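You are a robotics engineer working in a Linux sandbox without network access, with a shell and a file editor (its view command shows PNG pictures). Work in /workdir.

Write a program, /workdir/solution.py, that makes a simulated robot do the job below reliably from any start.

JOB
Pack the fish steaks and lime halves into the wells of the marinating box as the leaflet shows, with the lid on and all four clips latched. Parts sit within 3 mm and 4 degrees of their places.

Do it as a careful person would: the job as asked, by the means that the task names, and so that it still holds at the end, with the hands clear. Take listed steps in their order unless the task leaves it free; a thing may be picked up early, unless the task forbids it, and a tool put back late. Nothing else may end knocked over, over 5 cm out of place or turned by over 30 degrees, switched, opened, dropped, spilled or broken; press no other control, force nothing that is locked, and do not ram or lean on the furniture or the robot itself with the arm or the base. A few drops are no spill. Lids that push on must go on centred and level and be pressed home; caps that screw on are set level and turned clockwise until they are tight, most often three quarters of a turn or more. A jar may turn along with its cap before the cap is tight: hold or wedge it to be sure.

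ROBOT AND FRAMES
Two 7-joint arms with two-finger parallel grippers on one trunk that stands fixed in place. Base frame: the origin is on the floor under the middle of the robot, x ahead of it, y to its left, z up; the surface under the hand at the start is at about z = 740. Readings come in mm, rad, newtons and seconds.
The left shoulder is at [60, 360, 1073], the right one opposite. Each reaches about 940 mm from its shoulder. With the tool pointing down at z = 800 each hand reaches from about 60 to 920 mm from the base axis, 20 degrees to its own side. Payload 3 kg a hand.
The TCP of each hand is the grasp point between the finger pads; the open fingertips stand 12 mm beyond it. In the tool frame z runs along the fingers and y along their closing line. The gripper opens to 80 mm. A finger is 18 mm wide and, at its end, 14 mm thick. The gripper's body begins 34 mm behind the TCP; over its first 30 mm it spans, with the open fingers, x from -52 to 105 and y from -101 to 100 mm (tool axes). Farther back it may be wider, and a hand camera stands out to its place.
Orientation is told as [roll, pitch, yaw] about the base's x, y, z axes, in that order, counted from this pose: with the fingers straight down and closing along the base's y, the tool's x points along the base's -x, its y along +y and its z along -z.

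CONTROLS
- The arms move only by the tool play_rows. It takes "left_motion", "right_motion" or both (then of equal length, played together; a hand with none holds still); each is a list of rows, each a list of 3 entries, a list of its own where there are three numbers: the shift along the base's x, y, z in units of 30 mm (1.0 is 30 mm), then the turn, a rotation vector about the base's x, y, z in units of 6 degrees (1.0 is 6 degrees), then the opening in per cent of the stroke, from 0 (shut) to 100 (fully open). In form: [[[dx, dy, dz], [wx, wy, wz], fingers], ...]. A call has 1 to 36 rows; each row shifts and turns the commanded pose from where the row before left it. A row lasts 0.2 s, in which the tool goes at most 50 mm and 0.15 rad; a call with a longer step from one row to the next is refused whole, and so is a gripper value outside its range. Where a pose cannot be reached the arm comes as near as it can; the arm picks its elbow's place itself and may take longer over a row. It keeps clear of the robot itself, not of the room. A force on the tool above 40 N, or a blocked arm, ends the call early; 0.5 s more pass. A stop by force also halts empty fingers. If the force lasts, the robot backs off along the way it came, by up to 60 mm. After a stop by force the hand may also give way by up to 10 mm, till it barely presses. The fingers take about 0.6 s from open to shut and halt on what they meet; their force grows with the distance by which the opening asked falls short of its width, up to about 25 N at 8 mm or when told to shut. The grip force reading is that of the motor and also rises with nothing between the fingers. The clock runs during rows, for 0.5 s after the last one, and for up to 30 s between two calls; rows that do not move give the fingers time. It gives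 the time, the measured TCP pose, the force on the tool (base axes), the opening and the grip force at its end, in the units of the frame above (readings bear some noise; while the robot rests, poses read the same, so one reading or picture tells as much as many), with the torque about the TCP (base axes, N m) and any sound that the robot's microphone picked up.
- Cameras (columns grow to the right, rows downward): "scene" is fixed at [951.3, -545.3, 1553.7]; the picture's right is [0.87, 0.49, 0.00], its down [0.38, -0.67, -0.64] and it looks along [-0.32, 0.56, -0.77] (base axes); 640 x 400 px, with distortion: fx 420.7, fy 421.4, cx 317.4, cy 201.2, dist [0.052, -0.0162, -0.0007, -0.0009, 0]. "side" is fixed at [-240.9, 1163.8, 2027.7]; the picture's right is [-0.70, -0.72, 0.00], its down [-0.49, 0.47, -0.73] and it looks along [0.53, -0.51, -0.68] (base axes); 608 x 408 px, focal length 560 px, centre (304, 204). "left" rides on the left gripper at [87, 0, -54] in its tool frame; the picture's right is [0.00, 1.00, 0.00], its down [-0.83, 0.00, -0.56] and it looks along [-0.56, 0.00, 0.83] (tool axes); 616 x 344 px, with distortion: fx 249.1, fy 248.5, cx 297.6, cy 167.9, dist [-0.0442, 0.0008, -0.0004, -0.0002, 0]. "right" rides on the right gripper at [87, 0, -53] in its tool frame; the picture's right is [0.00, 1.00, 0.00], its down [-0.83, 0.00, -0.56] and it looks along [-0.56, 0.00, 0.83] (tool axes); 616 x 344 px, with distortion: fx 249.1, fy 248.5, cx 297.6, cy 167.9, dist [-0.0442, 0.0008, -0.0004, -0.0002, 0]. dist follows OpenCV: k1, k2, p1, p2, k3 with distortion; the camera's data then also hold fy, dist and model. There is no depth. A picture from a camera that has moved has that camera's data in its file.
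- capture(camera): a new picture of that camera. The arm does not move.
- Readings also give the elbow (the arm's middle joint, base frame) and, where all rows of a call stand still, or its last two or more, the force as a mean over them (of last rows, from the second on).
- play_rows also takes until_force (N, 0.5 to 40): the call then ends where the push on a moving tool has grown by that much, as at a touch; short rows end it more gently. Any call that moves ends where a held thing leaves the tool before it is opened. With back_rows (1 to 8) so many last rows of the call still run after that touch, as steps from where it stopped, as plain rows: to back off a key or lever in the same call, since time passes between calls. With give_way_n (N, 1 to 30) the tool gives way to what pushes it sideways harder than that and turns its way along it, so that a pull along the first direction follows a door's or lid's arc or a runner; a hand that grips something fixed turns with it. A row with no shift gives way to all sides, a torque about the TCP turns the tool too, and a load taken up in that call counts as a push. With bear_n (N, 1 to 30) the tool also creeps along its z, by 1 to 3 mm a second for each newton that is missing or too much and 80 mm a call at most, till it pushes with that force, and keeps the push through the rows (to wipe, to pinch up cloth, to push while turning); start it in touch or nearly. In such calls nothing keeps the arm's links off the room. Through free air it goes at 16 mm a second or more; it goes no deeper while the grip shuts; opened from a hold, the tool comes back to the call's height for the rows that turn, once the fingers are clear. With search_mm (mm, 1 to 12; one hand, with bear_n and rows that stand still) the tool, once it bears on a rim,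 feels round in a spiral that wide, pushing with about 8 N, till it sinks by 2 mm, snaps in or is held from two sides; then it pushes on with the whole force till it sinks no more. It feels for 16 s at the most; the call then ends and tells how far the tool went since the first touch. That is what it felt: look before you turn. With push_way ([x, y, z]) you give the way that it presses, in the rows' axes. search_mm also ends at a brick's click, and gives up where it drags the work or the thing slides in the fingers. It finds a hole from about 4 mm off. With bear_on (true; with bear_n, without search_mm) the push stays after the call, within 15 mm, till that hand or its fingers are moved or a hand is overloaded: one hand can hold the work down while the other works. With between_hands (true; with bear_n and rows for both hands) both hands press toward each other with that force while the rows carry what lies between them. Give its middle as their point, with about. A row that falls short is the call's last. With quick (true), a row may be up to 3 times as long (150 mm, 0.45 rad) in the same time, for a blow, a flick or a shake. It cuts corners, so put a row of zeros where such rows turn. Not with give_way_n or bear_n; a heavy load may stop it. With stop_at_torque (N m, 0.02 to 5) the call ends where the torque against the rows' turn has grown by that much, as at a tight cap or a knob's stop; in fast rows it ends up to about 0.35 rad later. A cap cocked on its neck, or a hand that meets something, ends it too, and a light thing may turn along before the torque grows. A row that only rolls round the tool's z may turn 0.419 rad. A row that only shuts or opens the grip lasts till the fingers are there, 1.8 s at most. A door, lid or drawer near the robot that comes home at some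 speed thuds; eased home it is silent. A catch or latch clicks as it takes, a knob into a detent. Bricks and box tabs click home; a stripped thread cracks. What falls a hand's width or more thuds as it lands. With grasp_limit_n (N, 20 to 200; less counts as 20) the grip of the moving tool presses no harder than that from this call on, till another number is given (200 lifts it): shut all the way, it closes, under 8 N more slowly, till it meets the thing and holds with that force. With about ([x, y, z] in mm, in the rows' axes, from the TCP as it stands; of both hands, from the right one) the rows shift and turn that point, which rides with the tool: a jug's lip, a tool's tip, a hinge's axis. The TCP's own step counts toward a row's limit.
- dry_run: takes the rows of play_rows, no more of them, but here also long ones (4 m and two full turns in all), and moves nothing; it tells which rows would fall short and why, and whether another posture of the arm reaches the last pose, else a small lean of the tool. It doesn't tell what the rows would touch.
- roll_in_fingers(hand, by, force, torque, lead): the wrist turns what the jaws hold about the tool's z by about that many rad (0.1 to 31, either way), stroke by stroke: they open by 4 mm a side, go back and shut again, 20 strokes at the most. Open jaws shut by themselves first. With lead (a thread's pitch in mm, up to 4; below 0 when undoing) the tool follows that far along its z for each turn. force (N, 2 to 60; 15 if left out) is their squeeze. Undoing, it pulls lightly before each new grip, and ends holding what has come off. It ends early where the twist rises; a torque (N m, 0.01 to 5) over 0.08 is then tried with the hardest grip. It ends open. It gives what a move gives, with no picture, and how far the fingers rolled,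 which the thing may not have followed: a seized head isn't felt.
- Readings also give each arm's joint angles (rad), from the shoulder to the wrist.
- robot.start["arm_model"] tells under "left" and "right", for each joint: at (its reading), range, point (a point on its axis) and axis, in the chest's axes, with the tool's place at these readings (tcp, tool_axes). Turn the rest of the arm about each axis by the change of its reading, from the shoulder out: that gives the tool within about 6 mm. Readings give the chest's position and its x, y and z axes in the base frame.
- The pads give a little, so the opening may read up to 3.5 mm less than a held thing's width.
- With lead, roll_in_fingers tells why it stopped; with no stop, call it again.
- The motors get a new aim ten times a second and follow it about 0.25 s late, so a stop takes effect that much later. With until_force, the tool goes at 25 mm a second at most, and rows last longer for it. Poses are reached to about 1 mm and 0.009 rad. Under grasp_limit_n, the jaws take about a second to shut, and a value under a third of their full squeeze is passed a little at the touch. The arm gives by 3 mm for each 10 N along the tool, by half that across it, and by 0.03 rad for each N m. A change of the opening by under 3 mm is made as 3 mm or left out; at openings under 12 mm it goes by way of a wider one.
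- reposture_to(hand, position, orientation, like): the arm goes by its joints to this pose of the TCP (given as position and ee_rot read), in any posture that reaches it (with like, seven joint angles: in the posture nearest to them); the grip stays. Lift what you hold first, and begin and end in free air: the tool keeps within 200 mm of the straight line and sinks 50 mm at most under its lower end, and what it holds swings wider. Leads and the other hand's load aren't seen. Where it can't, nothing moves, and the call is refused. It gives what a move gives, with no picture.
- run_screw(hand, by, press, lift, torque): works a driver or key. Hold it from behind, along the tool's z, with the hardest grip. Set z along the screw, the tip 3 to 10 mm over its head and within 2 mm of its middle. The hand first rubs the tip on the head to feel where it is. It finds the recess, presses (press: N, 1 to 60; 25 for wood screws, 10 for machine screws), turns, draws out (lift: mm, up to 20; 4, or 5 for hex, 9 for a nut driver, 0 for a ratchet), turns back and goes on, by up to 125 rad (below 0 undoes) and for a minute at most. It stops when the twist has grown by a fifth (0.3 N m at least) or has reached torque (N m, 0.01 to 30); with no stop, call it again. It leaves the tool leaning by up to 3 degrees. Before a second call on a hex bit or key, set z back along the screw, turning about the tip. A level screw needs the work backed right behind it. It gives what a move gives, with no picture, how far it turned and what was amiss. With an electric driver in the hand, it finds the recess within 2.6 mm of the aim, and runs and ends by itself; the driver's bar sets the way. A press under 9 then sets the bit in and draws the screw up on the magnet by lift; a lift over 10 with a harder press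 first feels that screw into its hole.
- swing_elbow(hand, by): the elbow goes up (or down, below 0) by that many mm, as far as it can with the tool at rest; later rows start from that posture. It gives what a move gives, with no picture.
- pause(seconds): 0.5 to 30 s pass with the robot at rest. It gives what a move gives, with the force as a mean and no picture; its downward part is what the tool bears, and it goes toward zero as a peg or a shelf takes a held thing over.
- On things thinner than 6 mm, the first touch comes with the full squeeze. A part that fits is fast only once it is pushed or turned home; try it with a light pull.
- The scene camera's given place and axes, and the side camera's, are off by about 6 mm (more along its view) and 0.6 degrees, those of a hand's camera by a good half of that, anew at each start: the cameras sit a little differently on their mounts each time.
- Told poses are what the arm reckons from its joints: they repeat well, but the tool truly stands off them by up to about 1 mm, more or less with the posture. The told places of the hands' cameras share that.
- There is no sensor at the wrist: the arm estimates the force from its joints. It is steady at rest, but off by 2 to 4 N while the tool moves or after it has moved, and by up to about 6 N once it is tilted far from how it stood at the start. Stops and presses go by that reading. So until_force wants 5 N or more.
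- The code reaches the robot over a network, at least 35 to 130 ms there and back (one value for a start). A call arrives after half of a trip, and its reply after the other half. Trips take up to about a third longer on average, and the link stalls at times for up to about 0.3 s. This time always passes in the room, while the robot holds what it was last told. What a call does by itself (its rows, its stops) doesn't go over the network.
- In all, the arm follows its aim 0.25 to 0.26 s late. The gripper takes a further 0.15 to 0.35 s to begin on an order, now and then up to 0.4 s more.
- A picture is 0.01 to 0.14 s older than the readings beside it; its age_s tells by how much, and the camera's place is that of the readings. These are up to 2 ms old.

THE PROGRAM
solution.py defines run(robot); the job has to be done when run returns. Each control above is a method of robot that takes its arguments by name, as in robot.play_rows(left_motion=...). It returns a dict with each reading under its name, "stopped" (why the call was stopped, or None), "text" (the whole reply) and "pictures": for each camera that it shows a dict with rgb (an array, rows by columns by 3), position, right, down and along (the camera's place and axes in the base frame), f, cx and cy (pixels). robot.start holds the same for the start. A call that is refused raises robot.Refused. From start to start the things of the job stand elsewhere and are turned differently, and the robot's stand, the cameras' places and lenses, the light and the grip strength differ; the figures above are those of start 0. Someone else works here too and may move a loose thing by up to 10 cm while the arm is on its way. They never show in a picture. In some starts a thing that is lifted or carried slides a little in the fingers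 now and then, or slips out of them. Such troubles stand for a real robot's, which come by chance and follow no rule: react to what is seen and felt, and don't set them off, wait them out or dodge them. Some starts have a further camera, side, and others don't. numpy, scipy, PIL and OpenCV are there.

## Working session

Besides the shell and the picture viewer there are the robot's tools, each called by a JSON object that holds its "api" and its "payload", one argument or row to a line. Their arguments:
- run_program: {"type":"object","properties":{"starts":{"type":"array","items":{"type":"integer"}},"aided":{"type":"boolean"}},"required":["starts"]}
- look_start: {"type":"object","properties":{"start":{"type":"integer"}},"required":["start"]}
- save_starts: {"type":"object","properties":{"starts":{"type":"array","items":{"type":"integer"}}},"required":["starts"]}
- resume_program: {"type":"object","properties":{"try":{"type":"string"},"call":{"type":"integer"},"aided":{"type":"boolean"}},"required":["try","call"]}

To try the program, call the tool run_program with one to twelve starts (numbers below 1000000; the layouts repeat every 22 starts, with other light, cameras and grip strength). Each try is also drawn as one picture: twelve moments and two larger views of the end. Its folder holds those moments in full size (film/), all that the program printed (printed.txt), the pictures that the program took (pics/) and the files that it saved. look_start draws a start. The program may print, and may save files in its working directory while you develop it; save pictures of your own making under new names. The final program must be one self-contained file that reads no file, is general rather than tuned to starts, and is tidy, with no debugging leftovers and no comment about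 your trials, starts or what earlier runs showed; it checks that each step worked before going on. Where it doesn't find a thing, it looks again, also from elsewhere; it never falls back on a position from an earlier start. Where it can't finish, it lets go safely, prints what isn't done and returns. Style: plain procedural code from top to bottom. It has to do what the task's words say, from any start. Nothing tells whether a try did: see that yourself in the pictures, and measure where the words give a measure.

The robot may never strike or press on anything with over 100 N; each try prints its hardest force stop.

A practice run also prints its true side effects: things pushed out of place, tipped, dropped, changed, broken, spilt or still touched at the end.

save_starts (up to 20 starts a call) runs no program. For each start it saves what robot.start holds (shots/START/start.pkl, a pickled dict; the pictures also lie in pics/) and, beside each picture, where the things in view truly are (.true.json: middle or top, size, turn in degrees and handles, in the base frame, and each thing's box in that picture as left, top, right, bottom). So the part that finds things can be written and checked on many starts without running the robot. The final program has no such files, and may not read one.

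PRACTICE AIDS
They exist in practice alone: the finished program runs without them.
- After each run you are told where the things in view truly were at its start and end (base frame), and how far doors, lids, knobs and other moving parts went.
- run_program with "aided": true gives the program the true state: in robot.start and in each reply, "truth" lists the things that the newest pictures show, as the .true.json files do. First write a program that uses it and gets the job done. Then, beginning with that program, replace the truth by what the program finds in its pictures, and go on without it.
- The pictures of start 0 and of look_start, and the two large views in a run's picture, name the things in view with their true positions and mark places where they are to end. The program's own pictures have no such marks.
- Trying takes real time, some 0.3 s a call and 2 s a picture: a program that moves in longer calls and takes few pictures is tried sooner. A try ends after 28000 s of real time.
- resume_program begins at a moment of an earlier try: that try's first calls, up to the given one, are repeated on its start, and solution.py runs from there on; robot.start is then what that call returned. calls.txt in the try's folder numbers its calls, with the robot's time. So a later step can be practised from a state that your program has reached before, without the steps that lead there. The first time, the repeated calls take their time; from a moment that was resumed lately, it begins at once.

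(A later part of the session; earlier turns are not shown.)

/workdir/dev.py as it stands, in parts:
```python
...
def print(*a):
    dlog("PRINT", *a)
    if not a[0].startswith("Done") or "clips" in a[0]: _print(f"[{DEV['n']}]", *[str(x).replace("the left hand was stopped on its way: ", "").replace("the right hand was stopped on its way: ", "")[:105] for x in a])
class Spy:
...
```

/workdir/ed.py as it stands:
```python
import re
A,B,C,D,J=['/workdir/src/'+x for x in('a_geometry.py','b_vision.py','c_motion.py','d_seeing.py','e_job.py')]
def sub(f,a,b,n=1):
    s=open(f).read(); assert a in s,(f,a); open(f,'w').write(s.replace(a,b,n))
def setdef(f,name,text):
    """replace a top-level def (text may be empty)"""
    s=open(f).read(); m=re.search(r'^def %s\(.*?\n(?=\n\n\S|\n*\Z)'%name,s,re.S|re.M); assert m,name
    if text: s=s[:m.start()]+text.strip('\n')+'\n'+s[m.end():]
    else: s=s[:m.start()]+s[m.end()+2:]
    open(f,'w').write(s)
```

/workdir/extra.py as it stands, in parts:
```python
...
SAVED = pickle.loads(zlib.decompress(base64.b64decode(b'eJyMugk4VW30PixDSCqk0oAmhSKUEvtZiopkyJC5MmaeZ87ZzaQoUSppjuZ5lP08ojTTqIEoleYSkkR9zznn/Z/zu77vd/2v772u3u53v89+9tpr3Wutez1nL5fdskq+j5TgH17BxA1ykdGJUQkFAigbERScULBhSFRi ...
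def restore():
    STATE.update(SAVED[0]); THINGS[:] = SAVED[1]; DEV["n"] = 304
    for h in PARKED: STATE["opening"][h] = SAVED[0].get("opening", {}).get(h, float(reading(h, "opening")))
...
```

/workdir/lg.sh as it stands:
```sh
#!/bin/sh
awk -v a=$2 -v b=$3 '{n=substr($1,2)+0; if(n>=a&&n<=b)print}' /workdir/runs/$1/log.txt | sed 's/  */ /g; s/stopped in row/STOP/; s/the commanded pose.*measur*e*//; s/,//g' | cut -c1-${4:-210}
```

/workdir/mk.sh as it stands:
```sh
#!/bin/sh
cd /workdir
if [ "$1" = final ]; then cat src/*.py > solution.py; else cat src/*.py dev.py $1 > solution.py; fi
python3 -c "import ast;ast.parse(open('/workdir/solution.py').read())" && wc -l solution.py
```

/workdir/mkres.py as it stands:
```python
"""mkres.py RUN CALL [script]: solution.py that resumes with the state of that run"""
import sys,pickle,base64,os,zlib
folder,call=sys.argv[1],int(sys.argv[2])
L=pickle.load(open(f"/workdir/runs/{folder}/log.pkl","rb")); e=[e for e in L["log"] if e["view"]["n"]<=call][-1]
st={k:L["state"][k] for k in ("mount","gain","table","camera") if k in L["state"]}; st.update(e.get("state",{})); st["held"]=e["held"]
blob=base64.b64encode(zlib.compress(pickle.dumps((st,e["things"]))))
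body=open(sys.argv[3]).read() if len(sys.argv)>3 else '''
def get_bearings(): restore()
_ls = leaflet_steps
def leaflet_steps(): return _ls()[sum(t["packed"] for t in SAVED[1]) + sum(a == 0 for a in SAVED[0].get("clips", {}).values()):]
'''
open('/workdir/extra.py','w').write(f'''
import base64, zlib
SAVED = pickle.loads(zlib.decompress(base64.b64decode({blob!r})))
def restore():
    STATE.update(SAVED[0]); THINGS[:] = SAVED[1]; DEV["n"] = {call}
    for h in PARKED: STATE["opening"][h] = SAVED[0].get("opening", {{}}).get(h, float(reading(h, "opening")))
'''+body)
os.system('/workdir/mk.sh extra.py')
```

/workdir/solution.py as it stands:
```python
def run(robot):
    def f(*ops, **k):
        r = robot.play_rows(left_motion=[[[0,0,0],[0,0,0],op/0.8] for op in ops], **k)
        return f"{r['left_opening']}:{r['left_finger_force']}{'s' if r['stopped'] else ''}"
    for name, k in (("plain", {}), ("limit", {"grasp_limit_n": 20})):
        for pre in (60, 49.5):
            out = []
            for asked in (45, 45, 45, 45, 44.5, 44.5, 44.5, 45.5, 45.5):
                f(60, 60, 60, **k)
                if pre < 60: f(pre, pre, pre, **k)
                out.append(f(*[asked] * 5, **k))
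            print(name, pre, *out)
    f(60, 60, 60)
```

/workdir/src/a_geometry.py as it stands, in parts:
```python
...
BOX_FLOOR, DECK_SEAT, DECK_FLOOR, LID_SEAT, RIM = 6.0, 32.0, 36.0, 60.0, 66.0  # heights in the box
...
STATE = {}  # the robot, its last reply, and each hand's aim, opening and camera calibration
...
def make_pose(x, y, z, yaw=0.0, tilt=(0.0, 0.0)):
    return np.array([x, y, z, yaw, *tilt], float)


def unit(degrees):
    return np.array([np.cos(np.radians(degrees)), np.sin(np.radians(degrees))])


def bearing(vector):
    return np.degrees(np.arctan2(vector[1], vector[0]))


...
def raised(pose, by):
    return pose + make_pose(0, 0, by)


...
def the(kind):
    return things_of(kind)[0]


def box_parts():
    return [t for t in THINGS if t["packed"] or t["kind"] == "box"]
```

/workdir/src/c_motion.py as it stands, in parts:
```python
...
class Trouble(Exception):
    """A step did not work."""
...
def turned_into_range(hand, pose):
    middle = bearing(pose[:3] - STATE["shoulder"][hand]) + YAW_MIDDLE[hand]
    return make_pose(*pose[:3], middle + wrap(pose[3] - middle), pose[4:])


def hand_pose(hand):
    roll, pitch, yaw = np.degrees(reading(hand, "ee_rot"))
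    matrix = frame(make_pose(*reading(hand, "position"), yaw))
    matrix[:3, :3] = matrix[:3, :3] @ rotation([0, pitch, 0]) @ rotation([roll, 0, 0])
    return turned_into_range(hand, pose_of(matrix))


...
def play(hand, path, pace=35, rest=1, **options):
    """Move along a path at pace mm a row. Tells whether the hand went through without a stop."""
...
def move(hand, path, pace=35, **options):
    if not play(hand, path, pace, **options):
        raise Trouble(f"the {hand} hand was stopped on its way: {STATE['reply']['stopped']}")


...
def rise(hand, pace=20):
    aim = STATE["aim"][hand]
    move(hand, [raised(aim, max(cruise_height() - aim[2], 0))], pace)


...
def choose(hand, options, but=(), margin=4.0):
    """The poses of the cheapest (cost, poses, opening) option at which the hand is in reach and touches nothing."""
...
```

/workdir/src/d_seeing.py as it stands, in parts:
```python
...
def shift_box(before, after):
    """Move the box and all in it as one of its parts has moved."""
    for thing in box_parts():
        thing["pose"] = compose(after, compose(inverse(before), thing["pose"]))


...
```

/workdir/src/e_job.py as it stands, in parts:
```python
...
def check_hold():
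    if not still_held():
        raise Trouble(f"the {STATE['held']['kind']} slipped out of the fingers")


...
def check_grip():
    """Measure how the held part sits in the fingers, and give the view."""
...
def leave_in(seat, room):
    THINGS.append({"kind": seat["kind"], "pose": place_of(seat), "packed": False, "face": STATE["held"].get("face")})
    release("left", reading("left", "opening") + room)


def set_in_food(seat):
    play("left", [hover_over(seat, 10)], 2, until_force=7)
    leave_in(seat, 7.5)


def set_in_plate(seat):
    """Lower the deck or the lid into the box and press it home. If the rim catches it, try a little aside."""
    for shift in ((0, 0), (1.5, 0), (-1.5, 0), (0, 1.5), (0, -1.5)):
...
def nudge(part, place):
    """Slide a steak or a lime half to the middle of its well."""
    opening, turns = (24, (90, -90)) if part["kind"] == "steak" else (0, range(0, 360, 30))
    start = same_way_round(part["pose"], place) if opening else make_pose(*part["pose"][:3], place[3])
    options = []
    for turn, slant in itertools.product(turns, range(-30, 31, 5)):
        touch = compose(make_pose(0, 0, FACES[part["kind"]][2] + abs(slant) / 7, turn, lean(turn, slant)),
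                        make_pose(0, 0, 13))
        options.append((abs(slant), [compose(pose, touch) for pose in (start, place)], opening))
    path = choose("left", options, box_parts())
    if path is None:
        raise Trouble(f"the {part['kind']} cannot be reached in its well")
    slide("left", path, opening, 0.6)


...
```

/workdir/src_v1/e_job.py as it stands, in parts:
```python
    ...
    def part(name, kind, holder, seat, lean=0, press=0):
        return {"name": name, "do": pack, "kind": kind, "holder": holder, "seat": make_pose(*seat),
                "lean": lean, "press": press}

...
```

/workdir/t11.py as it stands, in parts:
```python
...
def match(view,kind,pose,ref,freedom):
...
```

```bash
cd /workdir && python3 - <<'EOF'
exec(open('ed.py').read())
setdef(C,'trim','''
def trim(hand, goal):
    """Go straight to a pose in free air, and take out what the hand still stands off it."""
    goal = turned_into_range(hand, goal)
    for allowed in (0.5, 0.5, 1, 2.5):
        STATE["aim"][hand] = hand_pose(hand)
        if abs(hand_pose(hand) - goal).max() < allowed:
            return
        move(hand, [goal], 10)
    STATE["beyond"].append(goal)
    raise Trouble(f"the {hand} arm falls short of its aim")
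''')
s=open('mkres.py').read()
a=s.index("body=open"); b=s.index("open('/workdir/extra.py'")
s=s[:a]+'''body=\'\'\'
def get_bearings():
    restore(); tweak()
def tweak(): pass
LAST = 6
_ls = leaflet_steps
def leaflet_steps(): return _ls()[int(np.searchsorted([4, 5, 7, 11, 12], sum(t["packed"] for t in SAVED[1]), "right")):LAST]
\'\'\'+(open(sys.argv[3]).read() if len(sys.argv)>3 else '')
'''+s[b:]
open('mkres.py','w').write(s)
EOF
cat > x3.py <<'EOF'
LAST = 3
_ho = hover_over
def hover_over(seat, h):
    if seat["kind"] == "deck" and not DEV.get("did"):
        DEV["did"] = 1; b = the("box")["pose"]; shift_box(b, b + make_pose(-1.5, 0, 0))
    return _ho(seat, h)
EOF
python3 mkres.py 016_start6 174 x3.py
```

```text
1494 solution.py
```

{"api": "resume_program", "payload": {
  "try": "runs/016_start6",
  "call": 174,
  "aided": true
}}

```text
start 6: the program ran to its end; ended at 539 s after 134 calls; force stops 0; side effects: none; picture: runs/018_start6/film.png
truly, at the start (base frame, mm): steel marinating box middle [701.0, 174.0, 773.0], turned 92.0 degrees; white upper deck middle [596.0, 571.0, 755.0], turned 87.0 degrees; clear box lid middle [878.0, 607.0, 756.0], turned 44.0 degrees; turmeric rubbed fish steak middle [671.0, -318.0, 749.0], turned 18.0 degrees; turmeric rubbed fish steak middle [551.0, -270.0, 750.0], turned 85.0 degrees; turmeric rubbed fish steak middle [866.0, -42.0, 749.0], turned -55.0 degrees; turmeric rubbed fish steak middle [533.0, -40.0, 751.0], turned 7.0 degrees; turmeric rubbed fish steak middle [928.0, -226.0, 749.0], turned -116.0 degrees; turmeric rubbed fish steak middle [731.0, -169.0, 751.0], turned 80.0 degrees; turmeric rubbed fish steak middle [780.0, -70.0, 751.0], turned -81.0 degrees; turmeric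 rubbed fish steak middle [503.0, -148.0, 751.0], turned -58.0 degrees; lime half middle [544.0, 153.0, 754.0], turned -96.0 degrees; lime half middle [538.0, 85.0, 754.0], turned -96.0 degrees; back box clip middle [579.0, 169.0, 781.0], turned to 70.0 degrees (shut 0.0, open 70.0); steel fish board middle [660.0, -125.0, 741.0], turned -90.0 degrees; right box clip middle [694.0, 330.0, 781.0], turned to 70.0 degrees (shut 0.0, open 70.0)
truly, at the end (base frame, mm): steel marinating box middle [701.0, 174.0, 773.0], turned 92.0 degrees; white upper deck middle [700.0, 174.0, 787.0], turned 93.0 degrees; clear box lid middle [878.0, 607.0, 756.0], turned 44.0 degrees; turmeric rubbed fish steak middle [671.0, -318.0, 749.0], turned 18.0 degrees; turmeric rubbed fish steak middle [866.0, -42.0, 749.0], turned -55.0 degrees; turmeric rubbed fish steak middle [655.0, 245.0, 755.0], turned 93.0 degrees; turmeric rubbed fish steak middle [928.0, -226.0, 749.0], turned -116.0 degrees; turmeric rubbed fish steak middle [731.0, -169.0, 751.0], turned 80.0 degrees; turmeric rubbed fish steak middle [748.0, 102.0, 755.0], turned -88.0 degrees; turmeric rubbed fish steak middle [740.0, 248.0, 755.0], turned -87.0 degrees; lime half middle [754.0, 176.0, 786.0], turned 87.0 degrees; lime half middle [645.0, 172.0, 786.0], turned -108.0 degrees; right box clip middle [694.0, 330.0, 781.0], turned to 70.0 degrees (shut 0.0, open 70.0)
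truly, parts that move: back box clip turns from 0 (shut) to 70 (open) degrees: 70 at the start, 70 to 70 on the way, 70 at the end; right box clip turns from 0 (shut) to 70 (open) degrees: 70 at the start, 70 to 70 on the way, 70 at the end; left box clip turns from 0 (shut) to 70 (open) degrees: 70 at the start, 70 to 70 on the way, 70 at the end; front box clip turns from 0 (shut) to 70 (open) degrees: 70 at the start, 70 to 70 on the way, 70 at the end
```

```bash
cd /workdir && ./lg.sh 018_start6 183 310 250 | grep "check_grip\|set_in_\|PRINT\|RESULT" | sed 's/op .* t [0-9.]*//; s/(left hand).*inhand//' | cut -c1-150
```

```text
[186] fit check_grip deck [698.6 173.4 822.7 92.6 -0. 0.5] 0.77 0.67 ERR [ 0.7 -0.5 -0.3] 0.6 tilt 0.0
[190] fit check_grip deck [699.2 174.2 812.7 92.6 0. -0.6] 0.76 0.67 ERR [ 0. -0.8 -0.3] 0.6 tilt 1.0
[193] set_in_plate pack l 8 [697.8 173.7 822.9] [ -0.4 0. -162.5] F [0.9 0.8 3.1]  inhand [ 1. 0.5 -6.9] yaw 75 tilt 3.0
[194] fit check_grip deck [696.4 173.2 801.1 93. -0.1 3.3] 0.72 0.68 ERR [0.3 0.2 0.1] 0.0 tilt 3.0
[197] fit check_grip deck [697.7 174.8 822.3 92.8 0.1 0.5] 0.76 0.68 ERR [-0.2 -0.2 -0.7] 0.8 tilt 0.0
[201] fit check_grip deck [698.5 175.7 814. 92.8 0.3 -0.2] 0.74 0.68 ERR [ 0.4 -0.4 -0. ] 0.8 tilt 1.0
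[204] set_in_plate pack l 8 [698.5 175.8 827.5] [ 0.2 3.3 -162.9] F [1.0 0.4 1.0]  STOP 8  [ 0.8 -0.4 -6.5] yaw 75 tilt 0.0
[205] fit check_grip deck [698.2 175.5 805.9 92.8 0. 0.4] 0.75 0.67 ERR [ 0.3 -0.5 -0.1] 0.8 tilt 0.0
[206] set_in_plate pack l 13 [698.7 175.8 827.5] [ 0.1 3.3 -162.9] F [1.1 0.3 1.5]  STOP 3  [ 1. -0.4 -6.5] yaw 75 tilt 0.0
[207] set_in_plate pack l 5 [698.7 175.8 827.5] [ 0.1 3.3 -162.9] F [0.8 0.3 1.4]  inhand [ 1. -0.4 -6.5] yaw 76 tilt 0.0
[210] fit check_grip deck [698.9 172.8 822.1 92.9 -0.2 -0. ] 0.75 0.67 ERR [-0.1 -0.2 0.1] -0.1 tilt 0.0
[212] fit check_grip deck [698.4 172.2 812.9 92.9 -0.2 0. ] 0.76 0.67 ERR [ 0.4 -0.8 -0.1] -0.1 tilt 0.0
[213] set_in_plate pack l 8 [699.0 173.0 823.6] [ -0.3 3.5 -163. ] F [2.6 -1.0 2.9]  inhand [ 1.4 -0.3 -6.5] yaw 76 tilt 3.0
[214] fit check_grip deck [697.7 172.6 801.9 92.9 -0.1 2.7] 0.72 0.67 ERR [ 0.4 -0.3 -0.1] -0.1 tilt 3.0
[217] fit check_grip deck [696.9 173.3 823. 93. 0.3 0.3] 0.69 0.67 ERR [-0.1 0.2 0. ] 0.0 tilt 0.0
[220] fit check_grip deck [696.9 173.3 813.4 93.1 -0.4 0.2] 0.75 0.67 ERR [-0. -0.6 0.4] 0.1 tilt 0.0
[222] set_in_plate pack l 8 [696.7 174.3 822.8] [ -0.2 6.1 -163.1] F [1.4 -0.2 1.1]  inhand [ 1.5 0.1 -6.7] yaw 75 tilt 3.0
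[223] fit check_grip deck [695.2 174. 801.1 92.7 -0.2 3.3] 0.75 0.68 ERR [0.1 0. 0.1] 0.7 tilt 3.0
[226] fit check_grip deck [699.5 173.7 822.7 92.8 -0.2 0.4] 0.75 0.68 ERR [ 0.6 -0.2 -0.3] -0.2 tilt 0.0
[228] fit check_grip deck [700.9 173.9 813.2 92.9 -0.1 -0.5] 0.75 0.68 ERR [ 0.7 -0.1 -0.8] -0.1 tilt 1.0
[230] set_in_plate pack l 8 [700.4 175.0 821.8] [ 0.4 9.6 -162.9] F [2.6 0.2 -2.4]  inhand [ 1.5 -0.2 -6.6] yaw 76 tilt 0.0
[231] fit check_grip deck [700.3 174.8 800.1 92.9 0. -0.1] 0.75 0.68 ERR [ 0.2 -0.2 0.1] -0.1 tilt 0.0
[232] set_in_plate pack l 12 [700.7 174.3 793.5] [ 0.2 9.4 -162.9] F [1.3 0.7 2.7]  inhand [ 1.8 0.1 -6.3] yaw 76 tilt 0.0
[233] set_in_plate pack l 5 [700.7 174.3 793.5] [ 0.2 9.4 -163. ] F [-0.8 1.5 6.1]  inhand [ 1.8 0.1 -6.3] yaw 76 tilt 0.0
[234] set_in_plate pack l 2 [700.7 174.3 793.5] [ 0.2 9.4 -163. ] F [0.7 0.5 3.1]  inhand [ 1.8 0.1 -6.3] yaw 76 tilt 0.0
[238] RESULT deck(0032) est [ 0.6 -1.3 -0.2 0.3 0.2 0.1] true [0. 1. 0.] 1.0 tilt 0.0 True
[240] RESULT deck(0032) est [ 0.6 -1.3 -0.2 0.3 0.2 0.1] true [0. 1. 0.] 1.0 tilt 0.0 True
[240] PRINT Done: the deck
[255] marks check_grip True [ 0. -0.2 0.2 0.3] ERR [-0.4 -0.7 0.6] -0.0 tilt 0.0
[258] marks check_grip True [0.3 0.1 0.2 0.2] ERR [-0.5 -0.2 0.1] -0.0 tilt 0.0
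[261] set_in_food pack l 6 [645.2 172.2 796.1] [ 0.1 0.1 -178.1] F [0.9 -0.2 0.0]  inhand [ 0.2 0.2 -10.1] yaw 70 tilt 0.0
[265] RESULT lime(05536) est [-0.6 -0.9 -0. -3. 0. 0. ] true [0.8 1. 0. ] -20.0 tilt 0.0 True
[291] marks check_grip True [-0.6 -0. 0.5 0.1] ERR [-0.8 -0.3 0.8] -0.0 tilt 0.0
[295] marks check_grip True [ 0.1 0.1 -0.2 0.2] ERR [-0.2 -0.1 0.9] -0.0 tilt 0.0
[298] set_in_food pack l 7 [754.8 176.4 796.2] [-0.2 0. 3.3] F [1.3 2.0 2.6]  inhand [ -0.8 -0.3 -10.2] yaw 84 tilt 0.0
[302] RESULT lime(0-5536) est [-0.2 0.4 0. -2.9 0. 0. ] true [-0.6 2. 0. ] -5.0 tilt 0.0 True
[304] RESULT lime(05536) est [-0.5 -0.8 0. -3. 0. 0. ] true [0.8 1. 0. ] -20.0 tilt 0.0 True
[306] RESULT lime(0-5536) est [-0.2 0.3 0. -2.9 0. 0. ] true [-0.6 2. 0. ] -5.0 tilt 0.0 True
[306] PRINT Done: the lime halves
[308] PRINT Done: the hands
```

```bash
cd /workdir && python3 - <<'EOF'
exec(open('ed.py').read())
setdef(J,'set_in_plate','''
def set_in_plate(seat):
    """Lower the deck or the lid into the box and press it home. If the rim tips it, aim toward its low side."""
    aimed, depth = dict(seat), RIM - seat["pose"][2]
    for _ in range(5):
        goal = hover_over(aimed, depth + 7)
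        play("left", [raised(goal, depth - 6)], 2, rest=2)
        check_grip()
        tilt = STATE["held"]["pose"][4:]
        if np.hypot(*tilt) < 1.2:
            play("left", [raised(goal, -2)], 3, until_force=8)
            check_hold()
            play("left", [raised(STATE["aim"]["left"], -seat["press"])], 1, rest=3)
            if hand_pose("left")[2] < goal[2] + 2.5:
                play("left", [raised(STATE["aim"]["left"], seat["press"])])
                return leave_in(seat, 14)
        rise("left", 8)
        aimed["pose"] = aimed["pose"] + make_pose(*1.5 * unit(bearing(tilt) - 90 - the("box")["pose"][3]), 0)
    raise Trouble(f"the {seat['kind']} does not go into the box")
''')
EOF
./mk.sh
```

```text
1477 solution.py
```

{"api": "run_program", "payload": {
  "starts": [22,30,31,32,33,35],
  "aided": true
}}

```text
start 22: the program ran to its end; ended at 173 s after 90 calls; force stops 0; side effects: none; picture: runs/019_start22/film.png
truly, at the start (base frame, mm): steel marinating box middle [741.0, 189.0, 773.0], turned -118.0 degrees; white upper deck middle [608.0, 525.0, 755.0], turned -104.0 degrees; clear box lid middle [931.0, 546.0, 756.0], turned 180.0 degrees; turmeric rubbed fish steak middle [551.0, -108.0, 751.0], turned -30.0 degrees; turmeric rubbed fish steak middle [604.0, -221.0, 751.0], turned -84.0 degrees; turmeric rubbed fish steak middle [663.0, -97.0, 751.0], turned -82.0 degrees; turmeric rubbed fish steak middle [690.0, -285.0, 750.0], turned -174.0 degrees; turmeric rubbed fish steak middle [742.0, -83.0, 751.0], turned -71.0 degrees; turmeric rubbed fish steak middle [681.0, -203.0, 751.0], turned -71.0 degrees; turmeric rubbed fish steak middle [839.0, -38.0, 751.0], turned 168.0 degrees; turmeric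 rubbed fish steak middle [872.0, -201.0, 751.0], turned 161.0 degrees; lime half middle [521.0, 128.0, 754.0], turned -92.0 degrees; lime half middle [519.0, 60.0, 754.0], turned -92.0 degrees; front box clip middle [633.0, 245.0, 781.0], turned to 70.0 degrees (shut 0.0, open 70.0); right box clip middle [669.0, 50.0, 781.0], turned to 70.0 degrees (shut 0.0, open 70.0); left box clip middle [814.0, 328.0, 781.0], turned to 70.0 degrees (shut 0.0, open 70.0)
truly, at the end (base frame, mm): steel marinating box middle [741.0, 189.0, 773.0], turned -118.0 degrees; white upper deck middle [608.0, 525.0, 755.0], turned -104.0 degrees; clear box lid middle [931.0, 546.0, 756.0], turned 180.0 degrees; turmeric rubbed fish steak middle [738.0, 273.0, 755.0], turned -117.0 degrees; turmeric rubbed fish steak middle [604.0, -221.0, 751.0], turned -84.0 degrees; turmeric rubbed fish steak middle [663.0, -97.0, 751.0], turned -82.0 degrees; turmeric rubbed fish steak middle [690.0, -285.0, 750.0], turned -174.0 degrees; turmeric rubbed fish steak middle [742.0, -83.0, 751.0], turned -71.0 degrees; turmeric rubbed fish steak middle [681.0, -203.0, 751.0], turned -71.0 degrees; turmeric rubbed fish steak middle [839.0, -38.0, 751.0], turned 168.0 degrees; turmeric rubbed fish steak middle [872.0, -201.0, 751.0], turned 161.0 degrees; lime half middle [521.0, 128.0, 754.0], turned -92.0 degrees; lime half middle [519.0, 60.0, 754.0], turned -92.0 degrees; front box clip middle [633.0, 245.0, 781.0], turned to 70.0 degrees (shut 0.0, open 70.0)
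truly, parts that move: front box clip turns from 0 (shut) to 70 (open) degrees: 70 at the start, 70 to 70 on the way, 70 at the end; right box clip turns from 0 (shut) to 70 (open) degrees: 70 at the start, 70 to 70 on the way, 70 at the end; left box clip turns from 0 (shut) to 70 (open) degrees: 70 at the start, 70 to 70 on the way, 70 at the end; back box clip turns from 0 (shut) to 70 (open) degrees: 70 at the start, 70 to 70 on the way, 70 at the end
[60] Trouble with the lower steaks: the steak cannot be reached in its well
[64] Trouble with the lower steaks: the steak cannot be reached in its well
[68] Trouble with the lower steaks: the steak cannot be reached in its well
[72] Trouble with the lower steaks: the steak cannot be reached in its well
[76] Trouble with the lower steaks: the steak cannot be reached in its well
[80] Trouble with the lower steaks: the steak cannot be reached in its well
[84] Trouble with the lower steaks: the steak cannot be reached in its well
[88] Trouble with the lower steaks: the steak cannot be reached in its well
[88] Giving up: too many troubles with the lower steaks. Not done: the lower steaks, the deck, the lime halves

start 30: the program ran to its end; ended at 671 s after 363 calls; force stops 0; side effects: none; picture: runs/019_start30/film.png
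truly, at the start (base frame, mm): steel marinating box middle [758.0, 126.0, 773.0], turned -108.0 degrees; white upper deck middle [568.0, 438.0, 755.0], turned 86.0 degrees; clear box lid middle [781.0, 431.0, 756.0], turned -92.0 degrees; turmeric rubbed fish steak middle [510.0, -152.0, 751.0], turned 78.0 degrees; turmeric rubbed fish steak middle [538.0, -366.0, 750.0], turned 79.0 degrees; turmeric rubbed fish steak middle [654.0, -169.0, 751.0], turned 111.0 degrees; turmeric rubbed fish steak middle [634.0, -301.0, 751.0], turned 97.0 degrees; turmeric rubbed fish steak middle [775.0, -164.0, 751.0], turned 8.0 degrees; turmeric rubbed fish steak middle [769.0, -286.0, 751.0], turned -162.0 degrees; turmeric rubbed fish steak middle [911.0, -165.0, 749.0], turned 114.0 degrees; turmeric rubbed fish steak middle [779.0, -379.0, 749.0], turned -10.0 degrees; lime half middle [508.0, 146.0, 754.0], turned -83.0 degrees; lime half middle [517.0, 79.0, 754.0], turned -83.0 degrees; front box clip middle [642.0, 163.0, 781.0], turned to 70.0 degrees (shut 0.0, open 70.0); steel fish board middle [655.0, -226.0, 741.0], turned -88.0 degrees; small steel dish middle [512.0, 113.0, 744.0], turned -83.0 degrees
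truly, at the end (base frame, mm): steel marinating box middle [758.0, 126.0, 773.0], turned -108.0 degrees; white upper deck middle [757.0, 127.0, 787.0], turned 73.0 degrees; clear box lid middle [781.0, 431.0, 756.0], turned -92.0 degrees; turmeric rubbed fish steak middle [739.0, 210.0, 755.0], turned -108.0 degrees; turmeric rubbed fish steak middle [821.0, 184.0, 755.0], turned -108.0 degrees; turmeric rubbed fish steak middle [739.0, 208.0, 785.0], turned 74.0 degrees; turmeric rubbed fish steak middle [769.0, -286.0, 751.0], turned -162.0 degrees; turmeric rubbed fish steak middle [911.0, -165.0, 749.0], turned 114.0 degrees; turmeric rubbed fish steak middle [779.0, -379.0, 749.0], turned -10.0 degrees; lime half middle [705.0, 144.0, 786.0], turned -99.0 degrees; lime half middle [809.0, 111.0, 786.0], turned 96.0 degrees; steel fish board middle [655.0, -226.0, 741.0], turned -88.0 degrees
truly, parts that move: front box clip turns from 0 (shut) to 70 (open) degrees: 70 at the start, 70 to 70 on the way, 70 at the end; right box clip turns from 0 (shut) to 70 (open) degrees: 70 at the start, 70 to 70 on the way, 70 at the end; back box clip turns from 0 (shut) to 70 (open) degrees: 70 at the start, 70 to 70 on the way, 70 at the end; left box clip turns from 0 (shut) to 70 (open) degrees: 70 at the start, 70 to 70 on the way, 70 at the end
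[333] Trouble with the upper steaks: the steak cannot be reached in its well
[337] Trouble with the upper steaks: the steak cannot be reached in its well
[341] Trouble with the upper steaks: the steak cannot be reached in its well
[345] Trouble with the upper steaks: the steak cannot be reached in its well
[349] Trouble with the upper steaks: the steak cannot be reached in its well
[353] Trouble with the upper steaks: the steak cannot be reached in its well
[357] Trouble with the upper steaks: the steak cannot be reached in its well
[361] Trouble with the upper steaks: the steak cannot be reached in its well
[361] Giving up: too many troubles with the upper steaks. Not done: the upper steaks, the lid, the clips

start 31: the program ran to its end; ended at 291 s after 154 calls; force stops 0; side effects: none; picture: runs/019_start31/film.png
truly, at the start (base frame, mm): steel marinating box middle [742.0, 191.0, 773.0], turned -168.0 degrees; white upper deck middle [604.0, 485.0, 755.0], turned -173.0 degrees; clear box lid middle [859.0, 515.0, 756.0], turned -95.0 degrees; turmeric rubbed fish steak middle [711.0, -2.0, 749.0], turned 128.0 degrees; turmeric rubbed fish steak middle [517.0, -189.0, 751.0], turned -70.0 degrees; turmeric rubbed fish steak middle [686.0, -311.0, 750.0], turned -154.0 degrees; turmeric rubbed fish steak middle [607.0, -82.0, 751.0], turned -151.0 degrees; turmeric rubbed fish steak middle [783.0, -184.0, 751.0], turned 61.0 degrees; turmeric rubbed fish steak middle [578.0, -304.0, 750.0], turned -22.0 degrees; turmeric rubbed fish steak middle [888.0, -167.0, 749.0], turned 166.0 degrees; turmeric rubbed fish steak middle [791.0, -298.0, 751.0], turned 163.0 degrees; lime half middle [528.0, 137.0, 754.0], turned -100.0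 degrees; lime half middle [516.0, 70.0, 754.0], turned -100.0 degrees; right box clip middle [588.0, 159.0, 781.0], turned to 70.0 degrees (shut 0.0, open 70.0); small steel dish middle [522.0, 104.0, 744.0], turned -100.0 degrees; front box clip middle [717.0, 310.0, 781.0], turned to 70.0 degrees (shut 0.0, open 70.0)
truly, at the end (base frame, mm): steel marinating box middle [742.0, 191.0, 773.0], turned -168.0 degrees; white upper deck middle [604.0, 485.0, 755.0], turned -173.0 degrees; clear box lid middle [859.0, 515.0, 756.0], turned -95.0 degrees; turmeric rubbed fish steak middle [711.0, -2.0, 749.0], turned 128.0 degrees; turmeric rubbed fish steak middle [823.0, 165.0, 755.0], turned 12.0 degrees; turmeric rubbed fish steak middle [686.0, -311.0, 750.0], turned -154.0 degrees; turmeric rubbed fish steak middle [806.0, 248.0, 755.0], turned 11.0 degrees; turmeric rubbed fish steak middle [783.0, -184.0, 751.0], turned 61.0 degrees; turmeric rubbed fish steak middle [659.0, 217.0, 755.0], turned -168.0 degrees; turmeric rubbed fish steak middle [888.0, -167.0, 749.0], turned 166.0 degrees; turmeric rubbed fish steak middle [791.0, -298.0, 751.0], turned 163.0 degrees; lime half middle [528.0, 137.0, 754.0], turned -100.0 degrees; lime half middle [516.0, 70.0, 754.0], turned -100.0 degrees
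truly, parts that move: right box clip turns from 0 (shut) to 70 (open) degrees: 70 at the start, 70 to 70 on the way, 70 at the end; front box clip turns from 0 (shut) to 70 (open) degrees: 70 at the start, 70 to 70 on the way, 70 at the end; back box clip turns from 0 (shut) to 70 (open) degrees: 70 at the start, 70 to 70 on the way, 70 at the end; left box clip turns from 0 (shut) to 70 (open) degrees: 70 at the start, 70 to 70 on the way, 70 at the end
[124] Trouble with the lower steaks: the steak cannot be reached in its well
[128] Trouble with the lower steaks: the steak cannot be reached in its well
[132] Trouble with the lower steaks: the steak cannot be reached in its well
[136] Trouble with the lower steaks: the steak cannot be reached in its well
[140] Trouble with the lower steaks: the steak cannot be reached in its well
[144] Trouble with the lower steaks: the steak cannot be reached in its well
[148] Trouble with the lower steaks: the steak cannot be reached in its well
[152] Trouble with the lower steaks: the steak cannot be reached in its well
[152] Giving up: too many troubles with the lower steaks. Not done: the lower steaks, the deck, the lime halves

start 32: the program ran to its end; ended at 293 s after 142 calls; force stops 0; side effects: none; picture: runs/019_start32/film.png
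truly, at the start (base frame, mm): steel marinating box middle [695.0, 225.0, 773.0], turned -107.0 degrees; white upper deck middle [564.0, 573.0, 755.0], turned -98.0 degrees; clear box lid middle [823.0, 601.0, 756.0], turned -92.0 degrees; turmeric rubbed fish steak middle [521.0, -207.0, 751.0], turned 115.0 degrees; turmeric rubbed fish steak middle [435.0, -247.0, 750.0], turned 82.0 degrees; turmeric rubbed fish steak middle [666.0, -287.0, 749.0], turned 136.0 degrees; turmeric rubbed fish steak middle [628.0, -106.0, 751.0], turned -125.0 degrees; turmeric rubbed fish steak middle [795.0, -38.0, 750.0], turned -106.0 degrees; turmeric rubbed fish steak middle [903.0, -131.0, 749.0], turned -87.0 degrees; turmeric rubbed fish steak middle [716.0, -14.0, 751.0], turned 82.0 degrees; turmeric rubbed fish steak middle [511.0, -99.0, 751.0], turned -90.0 degrees; lime half middle [510.0, 132.0, 754.0], turned -92.0 degrees; lime half middle [507.0, 64.0, 754.0], turned -92.0 degrees; front box clip middle [578.0, 261.0, 781.0], turned to 70.0 degrees (shut 0.0, open 70.0); small steel dish middle [509.0, 98.0, 744.0], turned -92.0 degrees; right box clip middle [649.0, 75.0, 781.0], turned to 70.0 degrees (shut 0.0, open 70.0)
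truly, at the end (base frame, mm): steel marinating box middle [695.0, 225.0, 773.0], turned -107.0 degrees; white upper deck middle [564.0, 573.0, 755.0], turned -98.0 degrees; clear box lid middle [823.0, 601.0, 756.0], turned -92.0 degrees; turmeric rubbed fish steak middle [521.0, -207.0, 751.0], turned 115.0 degrees; turmeric rubbed fish steak middle [435.0, -247.0, 750.0], turned 82.0 degrees; turmeric rubbed fish steak middle [666.0, -287.0, 749.0], turned 136.0 degrees; turmeric rubbed fish steak middle [676.0, 309.0, 755.0], turned -106.0 degrees; turmeric rubbed fish steak middle [795.0, -38.0, 750.0], turned -106.0 degrees; turmeric rubbed fish steak middle [903.0, -131.0, 749.0], turned -87.0 degrees; turmeric rubbed fish steak middle [716.0, -14.0, 751.0], turned 82.0 degrees; turmeric rubbed fish steak middle [760.0, 282.0, 755.0], turned 74.0 degrees; lime half middle [510.0, 132.0, 754.0], turned -92.0 degrees; lime half middle [507.0, 64.0, 754.0], turned -92.0 degrees; front box clip middle [578.0, 261.0, 781.0], turned to 70.0 degrees (shut 0.0, open 70.0); left box clip middle [740.0, 376.0, 781.0], turned to 70.0 degrees (shut 0.0, open 70.0)
truly, parts that move: front box clip turns from 0 (shut) to 70 (open) degrees: 70 at the start, 70 to 70 on the way, 70 at the end; right box clip turns from 0 (shut) to 70 (open) degrees: 70 at the start, 70 to 70 on the way, 70 at the end; left box clip turns from 0 (shut) to 70 (open) degrees: 70 at the start, 70 to 70 on the way, 70 at the end; back box clip turns from 0 (shut) to 70 (open) degrees: 70 at the start, 70 to 70 on the way, 70 at the end
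[48] Trouble with the lower steaks: stopped in row 7 (left hand): the held thing left the tool; the commanded 
[108] Trouble with the lower steaks: stopped in row 13 (left hand): the held thing left the tool; the commanded
[120] Trouble with the lower steaks: the steak cannot be reached in its well
[124] Trouble with the lower steaks: the steak cannot be reached in its well
[128] Trouble with the lower steaks: the steak cannot be reached in its well
[132] Trouble with the lower steaks: the steak cannot be reached in its well
[136] Trouble with the lower steaks: the steak cannot be reached in its well
[140] Trouble with the lower steaks: the steak cannot be reached in its well
[140] Giving up: too many troubles with the lower steaks. Not done: the lower steaks, the deck, the lime halves

start 33: the program ran to its end; ended at 737 s after 402 calls; force stops 0; side effects: none; picture: runs/019_start33/film.png
truly, at the start (base frame, mm): steel marinating box middle [646.0, 192.0, 773.0], turned -23.0 degrees; white upper deck middle [472.0, 512.0, 755.0], turned -91.0 degrees; clear box lid middle [832.0, 526.0, 756.0], turned 69.0 degrees; turmeric rubbed fish steak middle [423.0, -131.0, 751.0], turned -174.0 degrees; turmeric rubbed fish steak middle [378.0, -254.0, 750.0], turned 81.0 degrees; turmeric rubbed fish steak middle [517.0, 6.0, 750.0], turned 1.0 degrees; turmeric rubbed fish steak middle [520.0, -180.0, 751.0], turned -98.0 degrees; turmeric rubbed fish steak middle [677.0, -300.0, 749.0], turned 155.0 degrees; turmeric rubbed fish steak middle [600.0, -181.0, 751.0], turned -95.0 degrees; turmeric rubbed fish steak middle [715.0, -6.0, 751.0], turned 77.0 degrees; turmeric rubbed fish steak middle [768.0, -124.0, 749.0], turned -117.0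 degrees; lime half middle [439.0, 176.0, 754.0], turned -90.0 degrees; lime half middle [439.0, 108.0, 754.0], turned -90.0 degrees; left box clip middle [501.0, 253.0, 781.0], turned to 70.0 degrees (shut 0.0, open 70.0); small steel dish middle [439.0, 142.0, 744.0], turned -90.0 degrees; front box clip middle [599.0, 80.0, 781.0], turned to 70.0 degrees (shut 0.0, open 70.0)
truly, at the end (base frame, mm): steel marinating box middle [646.0, 192.0, 773.0], turned -23.0 degrees; white upper deck middle [646.0, 191.0, 787.0], turned -23.0 degrees; clear box lid middle [832.0, 526.0, 756.0], turned 69.0 degrees; turmeric rubbed fish steak middle [596.0, 260.0, 755.0], turned 156.0 degrees; turmeric rubbed fish steak middle [561.0, 180.0, 785.0], turned -24.0 degrees; turmeric rubbed fish steak middle [562.0, 180.0, 755.0], turned -24.0 degrees; turmeric rubbed fish steak middle [697.0, 124.0, 755.0], turned -23.0 degrees; turmeric rubbed fish steak middle [677.0, -300.0, 749.0], turned 155.0 degrees; turmeric rubbed fish steak middle [730.0, 202.0, 755.0], turned -23.0 degrees; turmeric rubbed fish steak middle [596.0, 260.0, 785.0], turned -22.0 degrees; turmeric rubbed fish steak middle [696.0, 124.0, 785.0], turned 158.0 degrees; lime half middle [624.0, 141.0, 786.0], turned 173.0 degrees; lime half middle [666.0, 242.0, 786.0], turned 83.0 degrees; left box clip middle [501.0, 253.0, 781.0], turned to 70.0 degrees (shut 0.0, open 70.0); back box clip middle [693.0, 304.0, 781.0], turned to 70.0 degrees (shut 0.0, open 70.0)
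truly, parts that move: left box clip turns from 0 (shut) to 70 (open) degrees: 70 at the start, 70 to 70 on the way, 70 at the end; front box clip turns from 0 (shut) to 70 (open) degrees: 70 at the start, 70 to 70 on the way, 70 at the end; back box clip turns from 0 (shut) to 70 (open) degrees: 70 at the start, 70 to 70 on the way, 70 at the end; right box clip turns from 0 (shut) to 70 (open) degrees: 70 at the start, 70 to 70 on the way, 70 at the end
[95] Trouble with the lower steaks: stopped in row 4 (left hand): the held thing left the tool; the commanded 
[130] Trouble with the lower steaks: the steak cannot be reached in its well
[335] Trouble with the upper steaks: the steak cannot be reached in its well
[376] Trouble with the upper steaks: the steak cannot be reached in its well
[380] Trouble with the upper steaks: the steak cannot be reached in its well
[384] Trouble with the upper steaks: the steak cannot be reached in its well
[388] Trouble with the upper steaks: the steak cannot be reached in its well
[392] Trouble with the upper steaks: the steak cannot be reached in its well
[396] Trouble with the upper steaks: the steak cannot be reached in its well
[400] Trouble with the upper steaks: the steak cannot be reached in its well
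[400] Giving up: too many troubles with the upper steaks. Not done: the upper steaks, the lid, the clips

start 35: the program ran to its end; ended at 752 s after 412 calls; force stops 0; side effects: none; picture: runs/019_start35/film.png
truly, at the start (base frame, mm): steel marinating box middle [630.0, 151.0, 773.0], turned -114.0 degrees; white upper deck middle [530.0, 506.0, 755.0], turned -88.0 degrees; clear box lid middle [850.0, 503.0, 756.0], turned 78.0 degrees; turmeric rubbed fish steak middle [396.0, -108.0, 751.0], turned 126.0 degrees; turmeric rubbed fish steak middle [504.0, -308.0, 750.0], turned 113.0 degrees; turmeric rubbed fish steak middle [505.0, -77.0, 751.0], turned 46.0 degrees; turmeric rubbed fish steak middle [398.0, -357.0, 749.0], turned 92.0 degrees; turmeric rubbed fish steak middle [798.0, -308.0, 749.0], turned 40.0 degrees; turmeric rubbed fish steak middle [600.0, -231.0, 751.0], turned -95.0 degrees; turmeric rubbed fish steak middle [667.0, -81.0, 751.0], turned 63.0 degrees; turmeric rubbed fish steak middle [595.0, -337.0, 749.0], turned 64.0 degrees; lime half middle [424.0, 101.0, 754.0], turned -95.0 degrees; lime half middle [418.0, 34.0, 754.0], turned -95.0 degrees; front box clip middle [518.0, 201.0, 781.0], turned to 70.0 degrees (shut 0.0, open 70.0); left box clip middle [693.0, 295.0, 781.0], turned to 70.0 degrees (shut 0.0, open 70.0); right box clip middle [566.0, 8.0, 781.0], turned to 70.0 degrees (shut 0.0, open 70.0)
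truly, at the end (base frame, mm): steel marinating box middle [630.0, 151.0, 773.0], turned -114.0 degrees; white upper deck middle [630.0, 151.0, 787.0], turned -114.0 degrees; clear box lid middle [850.0, 503.0, 756.0], turned 78.0 degrees; turmeric rubbed fish steak middle [620.0, 236.0, 755.0], turned 66.0 degrees; turmeric rubbed fish steak middle [619.0, 235.0, 785.0], turned -113.0 degrees; turmeric rubbed fish steak middle [699.0, 201.0, 755.0], turned 67.0 degrees; turmeric rubbed fish steak middle [640.0, 66.0, 755.0], turned 66.0 degrees; turmeric rubbed fish steak middle [798.0, -308.0, 749.0], turned 40.0 degrees; turmeric rubbed fish steak middle [698.0, 200.0, 785.0], turned 67.0 degrees; turmeric rubbed fish steak middle [561.0, 101.0, 755.0], turned -114.0 degrees; turmeric rubbed fish steak middle [561.0, 103.0, 785.0], turned 66.0 degrees; lime half middle [580.0, 173.0, 786.0], turned -149.0 degrees; lime half middle [679.0, 130.0, 786.0], turned 91.0 degrees; steel fish board middle [560.0, -175.0, 741.0], turned -90.0 degrees; front box clip middle [518.0, 201.0, 781.0], turned to 70.0 degrees (shut 0.0, open 70.0)
truly, parts that move: front box clip turns from 0 (shut) to 70 (open) degrees: 70 at the start, 70 to 70 on the way, 70 at the end; left box clip turns from 0 (shut) to 70 (open) degrees: 70 at the start, 70 to 70 on the way, 70 at the end; right box clip turns from 0 (shut) to 70 (open) degrees: 70 at the start, 70 to 70 on the way, 70 at the end; back box clip turns from 0 (shut) to 70 (open) degrees: 70 at the start, 70 to 70 on the way, 70 at the end
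[382] Trouble with the upper steaks: the steak cannot be reached in its well
[386] Trouble with the upper steaks: the steak cannot be reached in its well
[390] Trouble with the upper steaks: the steak cannot be reached in its well
[394] Trouble with the upper steaks: the steak cannot be reached in its well
[398] Trouble with the upper steaks: the steak cannot be reached in its well
[402] Trouble with the upper steaks: the steak cannot be reached in its well
[406] Trouble with the upper steaks: the steak cannot be reached in its well
[410] Trouble with the upper steaks: the steak cannot be reached in its well
[410] Giving up: too many troubles with the upper steaks. Not done: the upper steaks, the lid, the clips
```

```bash
cd /workdir && python3 - <<'EOF'
exec(open('ed.py').read())
sub(J,'''    path = choose("left", options, box_parts())
    if path is None:
        raise Trouble(f"the {part['kind']} cannot''','''    path = choose("left", options, [part, *box_parts()])
    if path is None:
        raise Trouble(f"the {part['kind']} cannot''')
EOF
f() { ./lg.sh $1 $2 $3 250 | grep -v spot | sed 's/F .* t [0-9.]*//; s/(left hand).*inhand//' | cut -c1-150; }; f 019_start22 46 60; f 019_start31 112 124
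```

```text
[46] pick fetch l 8 [551.9 -107.7 762.4] [ 0. -0.1 149.3]  
[47] fingers squeeze l 5 [551.8 -107.3 762.1] [ 0. 0.3 149.3]  inhand [ -0.5 0.5 -11.1] yaw 1 tilt 0.0
[49] move pick l 7 [551.9 -107.3 843.9] [ 0. 0.5 149.3]  inhand [ -0.3 0.6 -10.9] yaw 1 tilt 0.0
[50] move travel l 36 [735.7 263.3 843.8] [ 7.6 1.7 54.2]  inhand [ -0.9 -0.2 -10.9] yaw 1 tilt 7.0
[51] move travel l 5 [740.8 274.2 843.8] [ 8. 0.6 61.8]  inhand [ -0.9 -0. -10.9] yaw 1 tilt 8.0
[52] marks check_grip True [ 0.1 0.3 -0.2 0.1] ERR [0. 1.2 0.2] -1.0 tilt 8.0
[52] fit check_box box [741.6 188.9 740. 62.2 0. 0. ] 0.62 0.42 ERR [ 0.6 -0.1 0. ] 0.2 tilt 0.0
[53] move trim l 2 [740.5 272.1 843.8] [ 8. 0.6 62.3]  inhand [ -0.7 -0.2 -10.9] yaw 1 tilt 8.0
[54] move hover_over l 14 [740.5 272.2 778.7] [ 8.1 0. 61.8]  inhand [ -0.9 -0.3 -10.8] yaw 1 tilt 8.0
[55] marks check_grip True [-0.2 -0.5 0.3 -0. ] ERR [-0.5 0.8 0.5] -1.0 tilt 8.0
[56] set_in_food pack l 6 [740.4 272.4 768.9] [ 7.9 0.3 62. ]  inhand [ -1. -0.5 -10.9] yaw 1 tilt 7.0
[57] fingers release l 5 [740.6 272.1 769.5] [ 7.9 0.3 62. ]  inhand [ -0.4 0.7 -14.7] yaw 1 tilt 0.0
[58] move rise l 5 [740.2 272.6 844.4] [ 7.9 0.3 62.1]  
[59] move travel l 10 [763.5 323.0 849.9] [-0.1 24.7 62. ]  
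[60] fit check_box box [740.8 189.3 740. 62.1 0. 0. ] 0.76 0.49 ERR [-0.2 0.3 0. ] 0.1 tilt 0.0
[60] fit inspect steak [738.6 273.4 746. 64.2 0. 0. ] 0.83 1.00 ERR [0.6 0.4 0. ] 1.2 tilt 0.0
[60] marks inspect True [-0.6 -0.7 0. -1.9] ERR [-0. -0.3 0. ] -0.7 tilt 0.0
[60] RESULT steak(73436) est [-0.6 -1.4 0. 0.2 0. 0. ] true [-0.2 -1. 0. ] 1.0 tilt 0.0 True
[60] PRINT Trouble with the lower steaks: the steak cannot be reached in its well
[112] move pick l 7 [578.7 -178.8 844.3] [ 0.1 -0.1 -22.2]  inhand [ 1.3 0.3 -11.3] yaw 0 tilt 0.0
[113] move travel l 25 [662.0 216.7 844.0] [ -7.9 0. -167.8]  inhand [ 0.7 0. -11.1] yaw -0 tilt 8.0
[114] marks check_grip True [ 0.6 0. 0.5 -0.2] ERR [1. 0.3 1.2] -0.2 tilt 8.0
[114] fit check_box box [741.6 191.2 740. 11.5 0. 0. ] 0.65 0.43 ERR [-0.4 0.2 0. ] -0.5 tilt 0.0
[115] move trim l 2 [662.4 215.6 843.9] [ -7.9 0. -168.3]  inhand [ 1.1 -0.1 -11. ] yaw 0 tilt 8.0
[116] move trim l 2 [662.4 215.7 843.9] [ -7.9 0. -168.3]  inhand [ 1.1 -0. -11. ] yaw 0 tilt 8.0
[117] move hover_over l 15 [661.6 216.8 777.8] [ -7.9 0. -168.3]  inhand [ 1.3 -0. -10.9] yaw 0 tilt 8.0
[118] marks check_grip True [ 0.2 0.3 0.3 -0.2] ERR [1.9 0.7 1.3] -0.9 tilt 8.0
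[119] move trim l 2 [661.8 215.8 777.8] [ -7.9 0. -167.8]  inhand [ 1.5 -0.1 -10.9] yaw -0 tilt 8.0
[120] set_in_food pack l 6 [660.9 214.7 769.1] [ -7.9 0. -167.8]  inhand [ 0.6 0.1 -11.2] yaw -0 tilt 8.0
[121] fingers release l 5 [661.2 214.9 768.2] [ -7.9 0. -167.8]  inhand [ 1.7 -0.7 -13.4] yaw -0 tilt 0.0
[122] move rise l 5 [660.4 215.8 844.3] [ -7.9 0. -167.8]  
[123] move travel l 10 [606.5 206.1 849.7] [ 0. 24.7 -167.7]  
[124] fit check_box box [742.1 191.4 740. 11.6 0. 0. ] 0.79 0.48 ERR [0.1 0.4 0. ] -0.4 tilt 0.0
[124] fit inspect steak [660.3 217.9 746. 10.9 0. 0. ] 0.97 1.00 ERR [1.3 0.9 0. ] -1.1 tilt 0.0
[124] marks inspect True [-0.1 -0.4 0. 1.2] ERR [1.2 0.5 0. ] 0.2 tilt 0.0
[124] RESULT steak(-73436) est [-2. -1. 0. 0.5 0. 0. ] true [-3.1 -0.8 0. ] 0.0 tilt 0.0 True
[124] PRINT Trouble with the lower steaks: the steak cannot be reached in its well
```

```bash
cd /workdir && cat > st.py <<'EOF'
import sys,glob,re,numpy as np
np.set_printoptions(precision=2,suppress=True)
G={}
for f in sorted(sum([glob.glob(f'/workdir/runs/{a}*/log.txt') for a in sys.argv[1:]],[])):
    seen=set()
    for l in open(f):
        m=re.match(r'\[(\d+)\] RESULT (\w+)\((-?73|0)(-?43|-?55|0)(\d+)\) est \[(.*?)\] true \[(.*?)\] (\S+)',l)
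        if not m or m.group(2,3,4,5) in seen: continue
        seen.add(m.group(2,3,4,5)); e=np.array(m[6].split(),float); t=np.array(m[7].split(),float)
        s=np.array([np.sign(int(m[3])) or 1,np.sign(int(m[4])) or 1])
        G.setdefault(m[2]+m[5],[]).append([*e[:2]*s,e[3]*s.prod(),*t[:2]*s,float(m[8])*s.prod()])
for k,v in G.items():
    v=np.array(v); print(k,len(v),'mean',v.mean(0),'sd',v.std(0),'sd(est-true)',(v[:,:3]-v[:,3:]).std(0),'est>1.5',(np.hypot(v[:,0],v[:,1])>1.5).mean().round(2))
EOF
python3 st.py 014 016 019
```

```text
(no output)
```

```bash
cd /workdir && grep -m2 RESULT runs/019_start31/log.txt; sed -i 's/(-?73|0)(-?43|-?55|0)(\\d+)/(-?73|0),(-?43|-?55|0),(\\d+)/' st.py && python3 st.py 014 016 019
```

```text
[61] RESULT steak(73,43,6) est [ 1.1 -0.9  0.   0.3  0.   0. ] true [ 1.2 -0.2  0. ] -1.0 tilt 0.0 True
[84] RESULT steak(73,-43,6) est [1.1 0.2 0.  0.2 0.  0. ] true [1.1 1.3 0. ] 0.0 tilt 0.0 True
steak6 42 mean [ 0.29 -0.25  0.01  0.61 -0.24 -0.1 ] sd [0.69 0.93 0.38 0.8  0.93 0.72] sd(est-true) [0.6  0.65 0.57] est>1.5 0.17
deck32 8 mean [ 0.15  0.15 -0.05  0.36  0.35 -0.12] sd [0.4  0.63 0.24 0.49 0.52 0.6 ] sd(est-true) [0.18 0.4  0.42] est>1.5 0.0
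lime36 16 mean [-0.06 -0.11 -0.01  0.68 -0.11  2.81] sd [ 0.76  0.59 53.27  0.55  0.77 42.5 ] sd(est-true) [ 0.89  1.13 58.37] est>1.5 0.0
steak36 24 mean [-0.08 -0.25 -0.07  0.1  -0.38 -0.17] sd [1.28 0.59 1.05 1.24 0.94 1.34] sd(est-true) [0.91 0.91 0.72] est>1.5 0.29
lid60 3 mean [0.13 0.17 0.03 0.53 0.53 0.33] sd [0.6  0.29 0.21 0.41 0.52 0.47] sd(est-true) [0.7  0.33 0.29] est>1.5 0.0
```

```bash
cd /workdir && python3 - <<'EOF'
exec(open('ed.py').read())
setdef(J,'set_in_food','''
def set_in_food(seat):
    goal = hover_over(seat, 10)
    if play("left", [goal], 2, until_force=7):
        trim("left", goal)
    leave_in(seat, 7.5)
''')
s=open('dev.py').read()
s=s.replace('''    if not a[0].startswith("Done") or "clips" in a[0]: _print''','''    same, DEV["last"] = DEV.get("last") == a[0], a[0]
    if not same and (not a[0].startswith("Done") or "clips" in a[0]): _print''')
open('dev.py','w').write(s)
EOF
./mk.sh
```

```text
1480 solution.py
```

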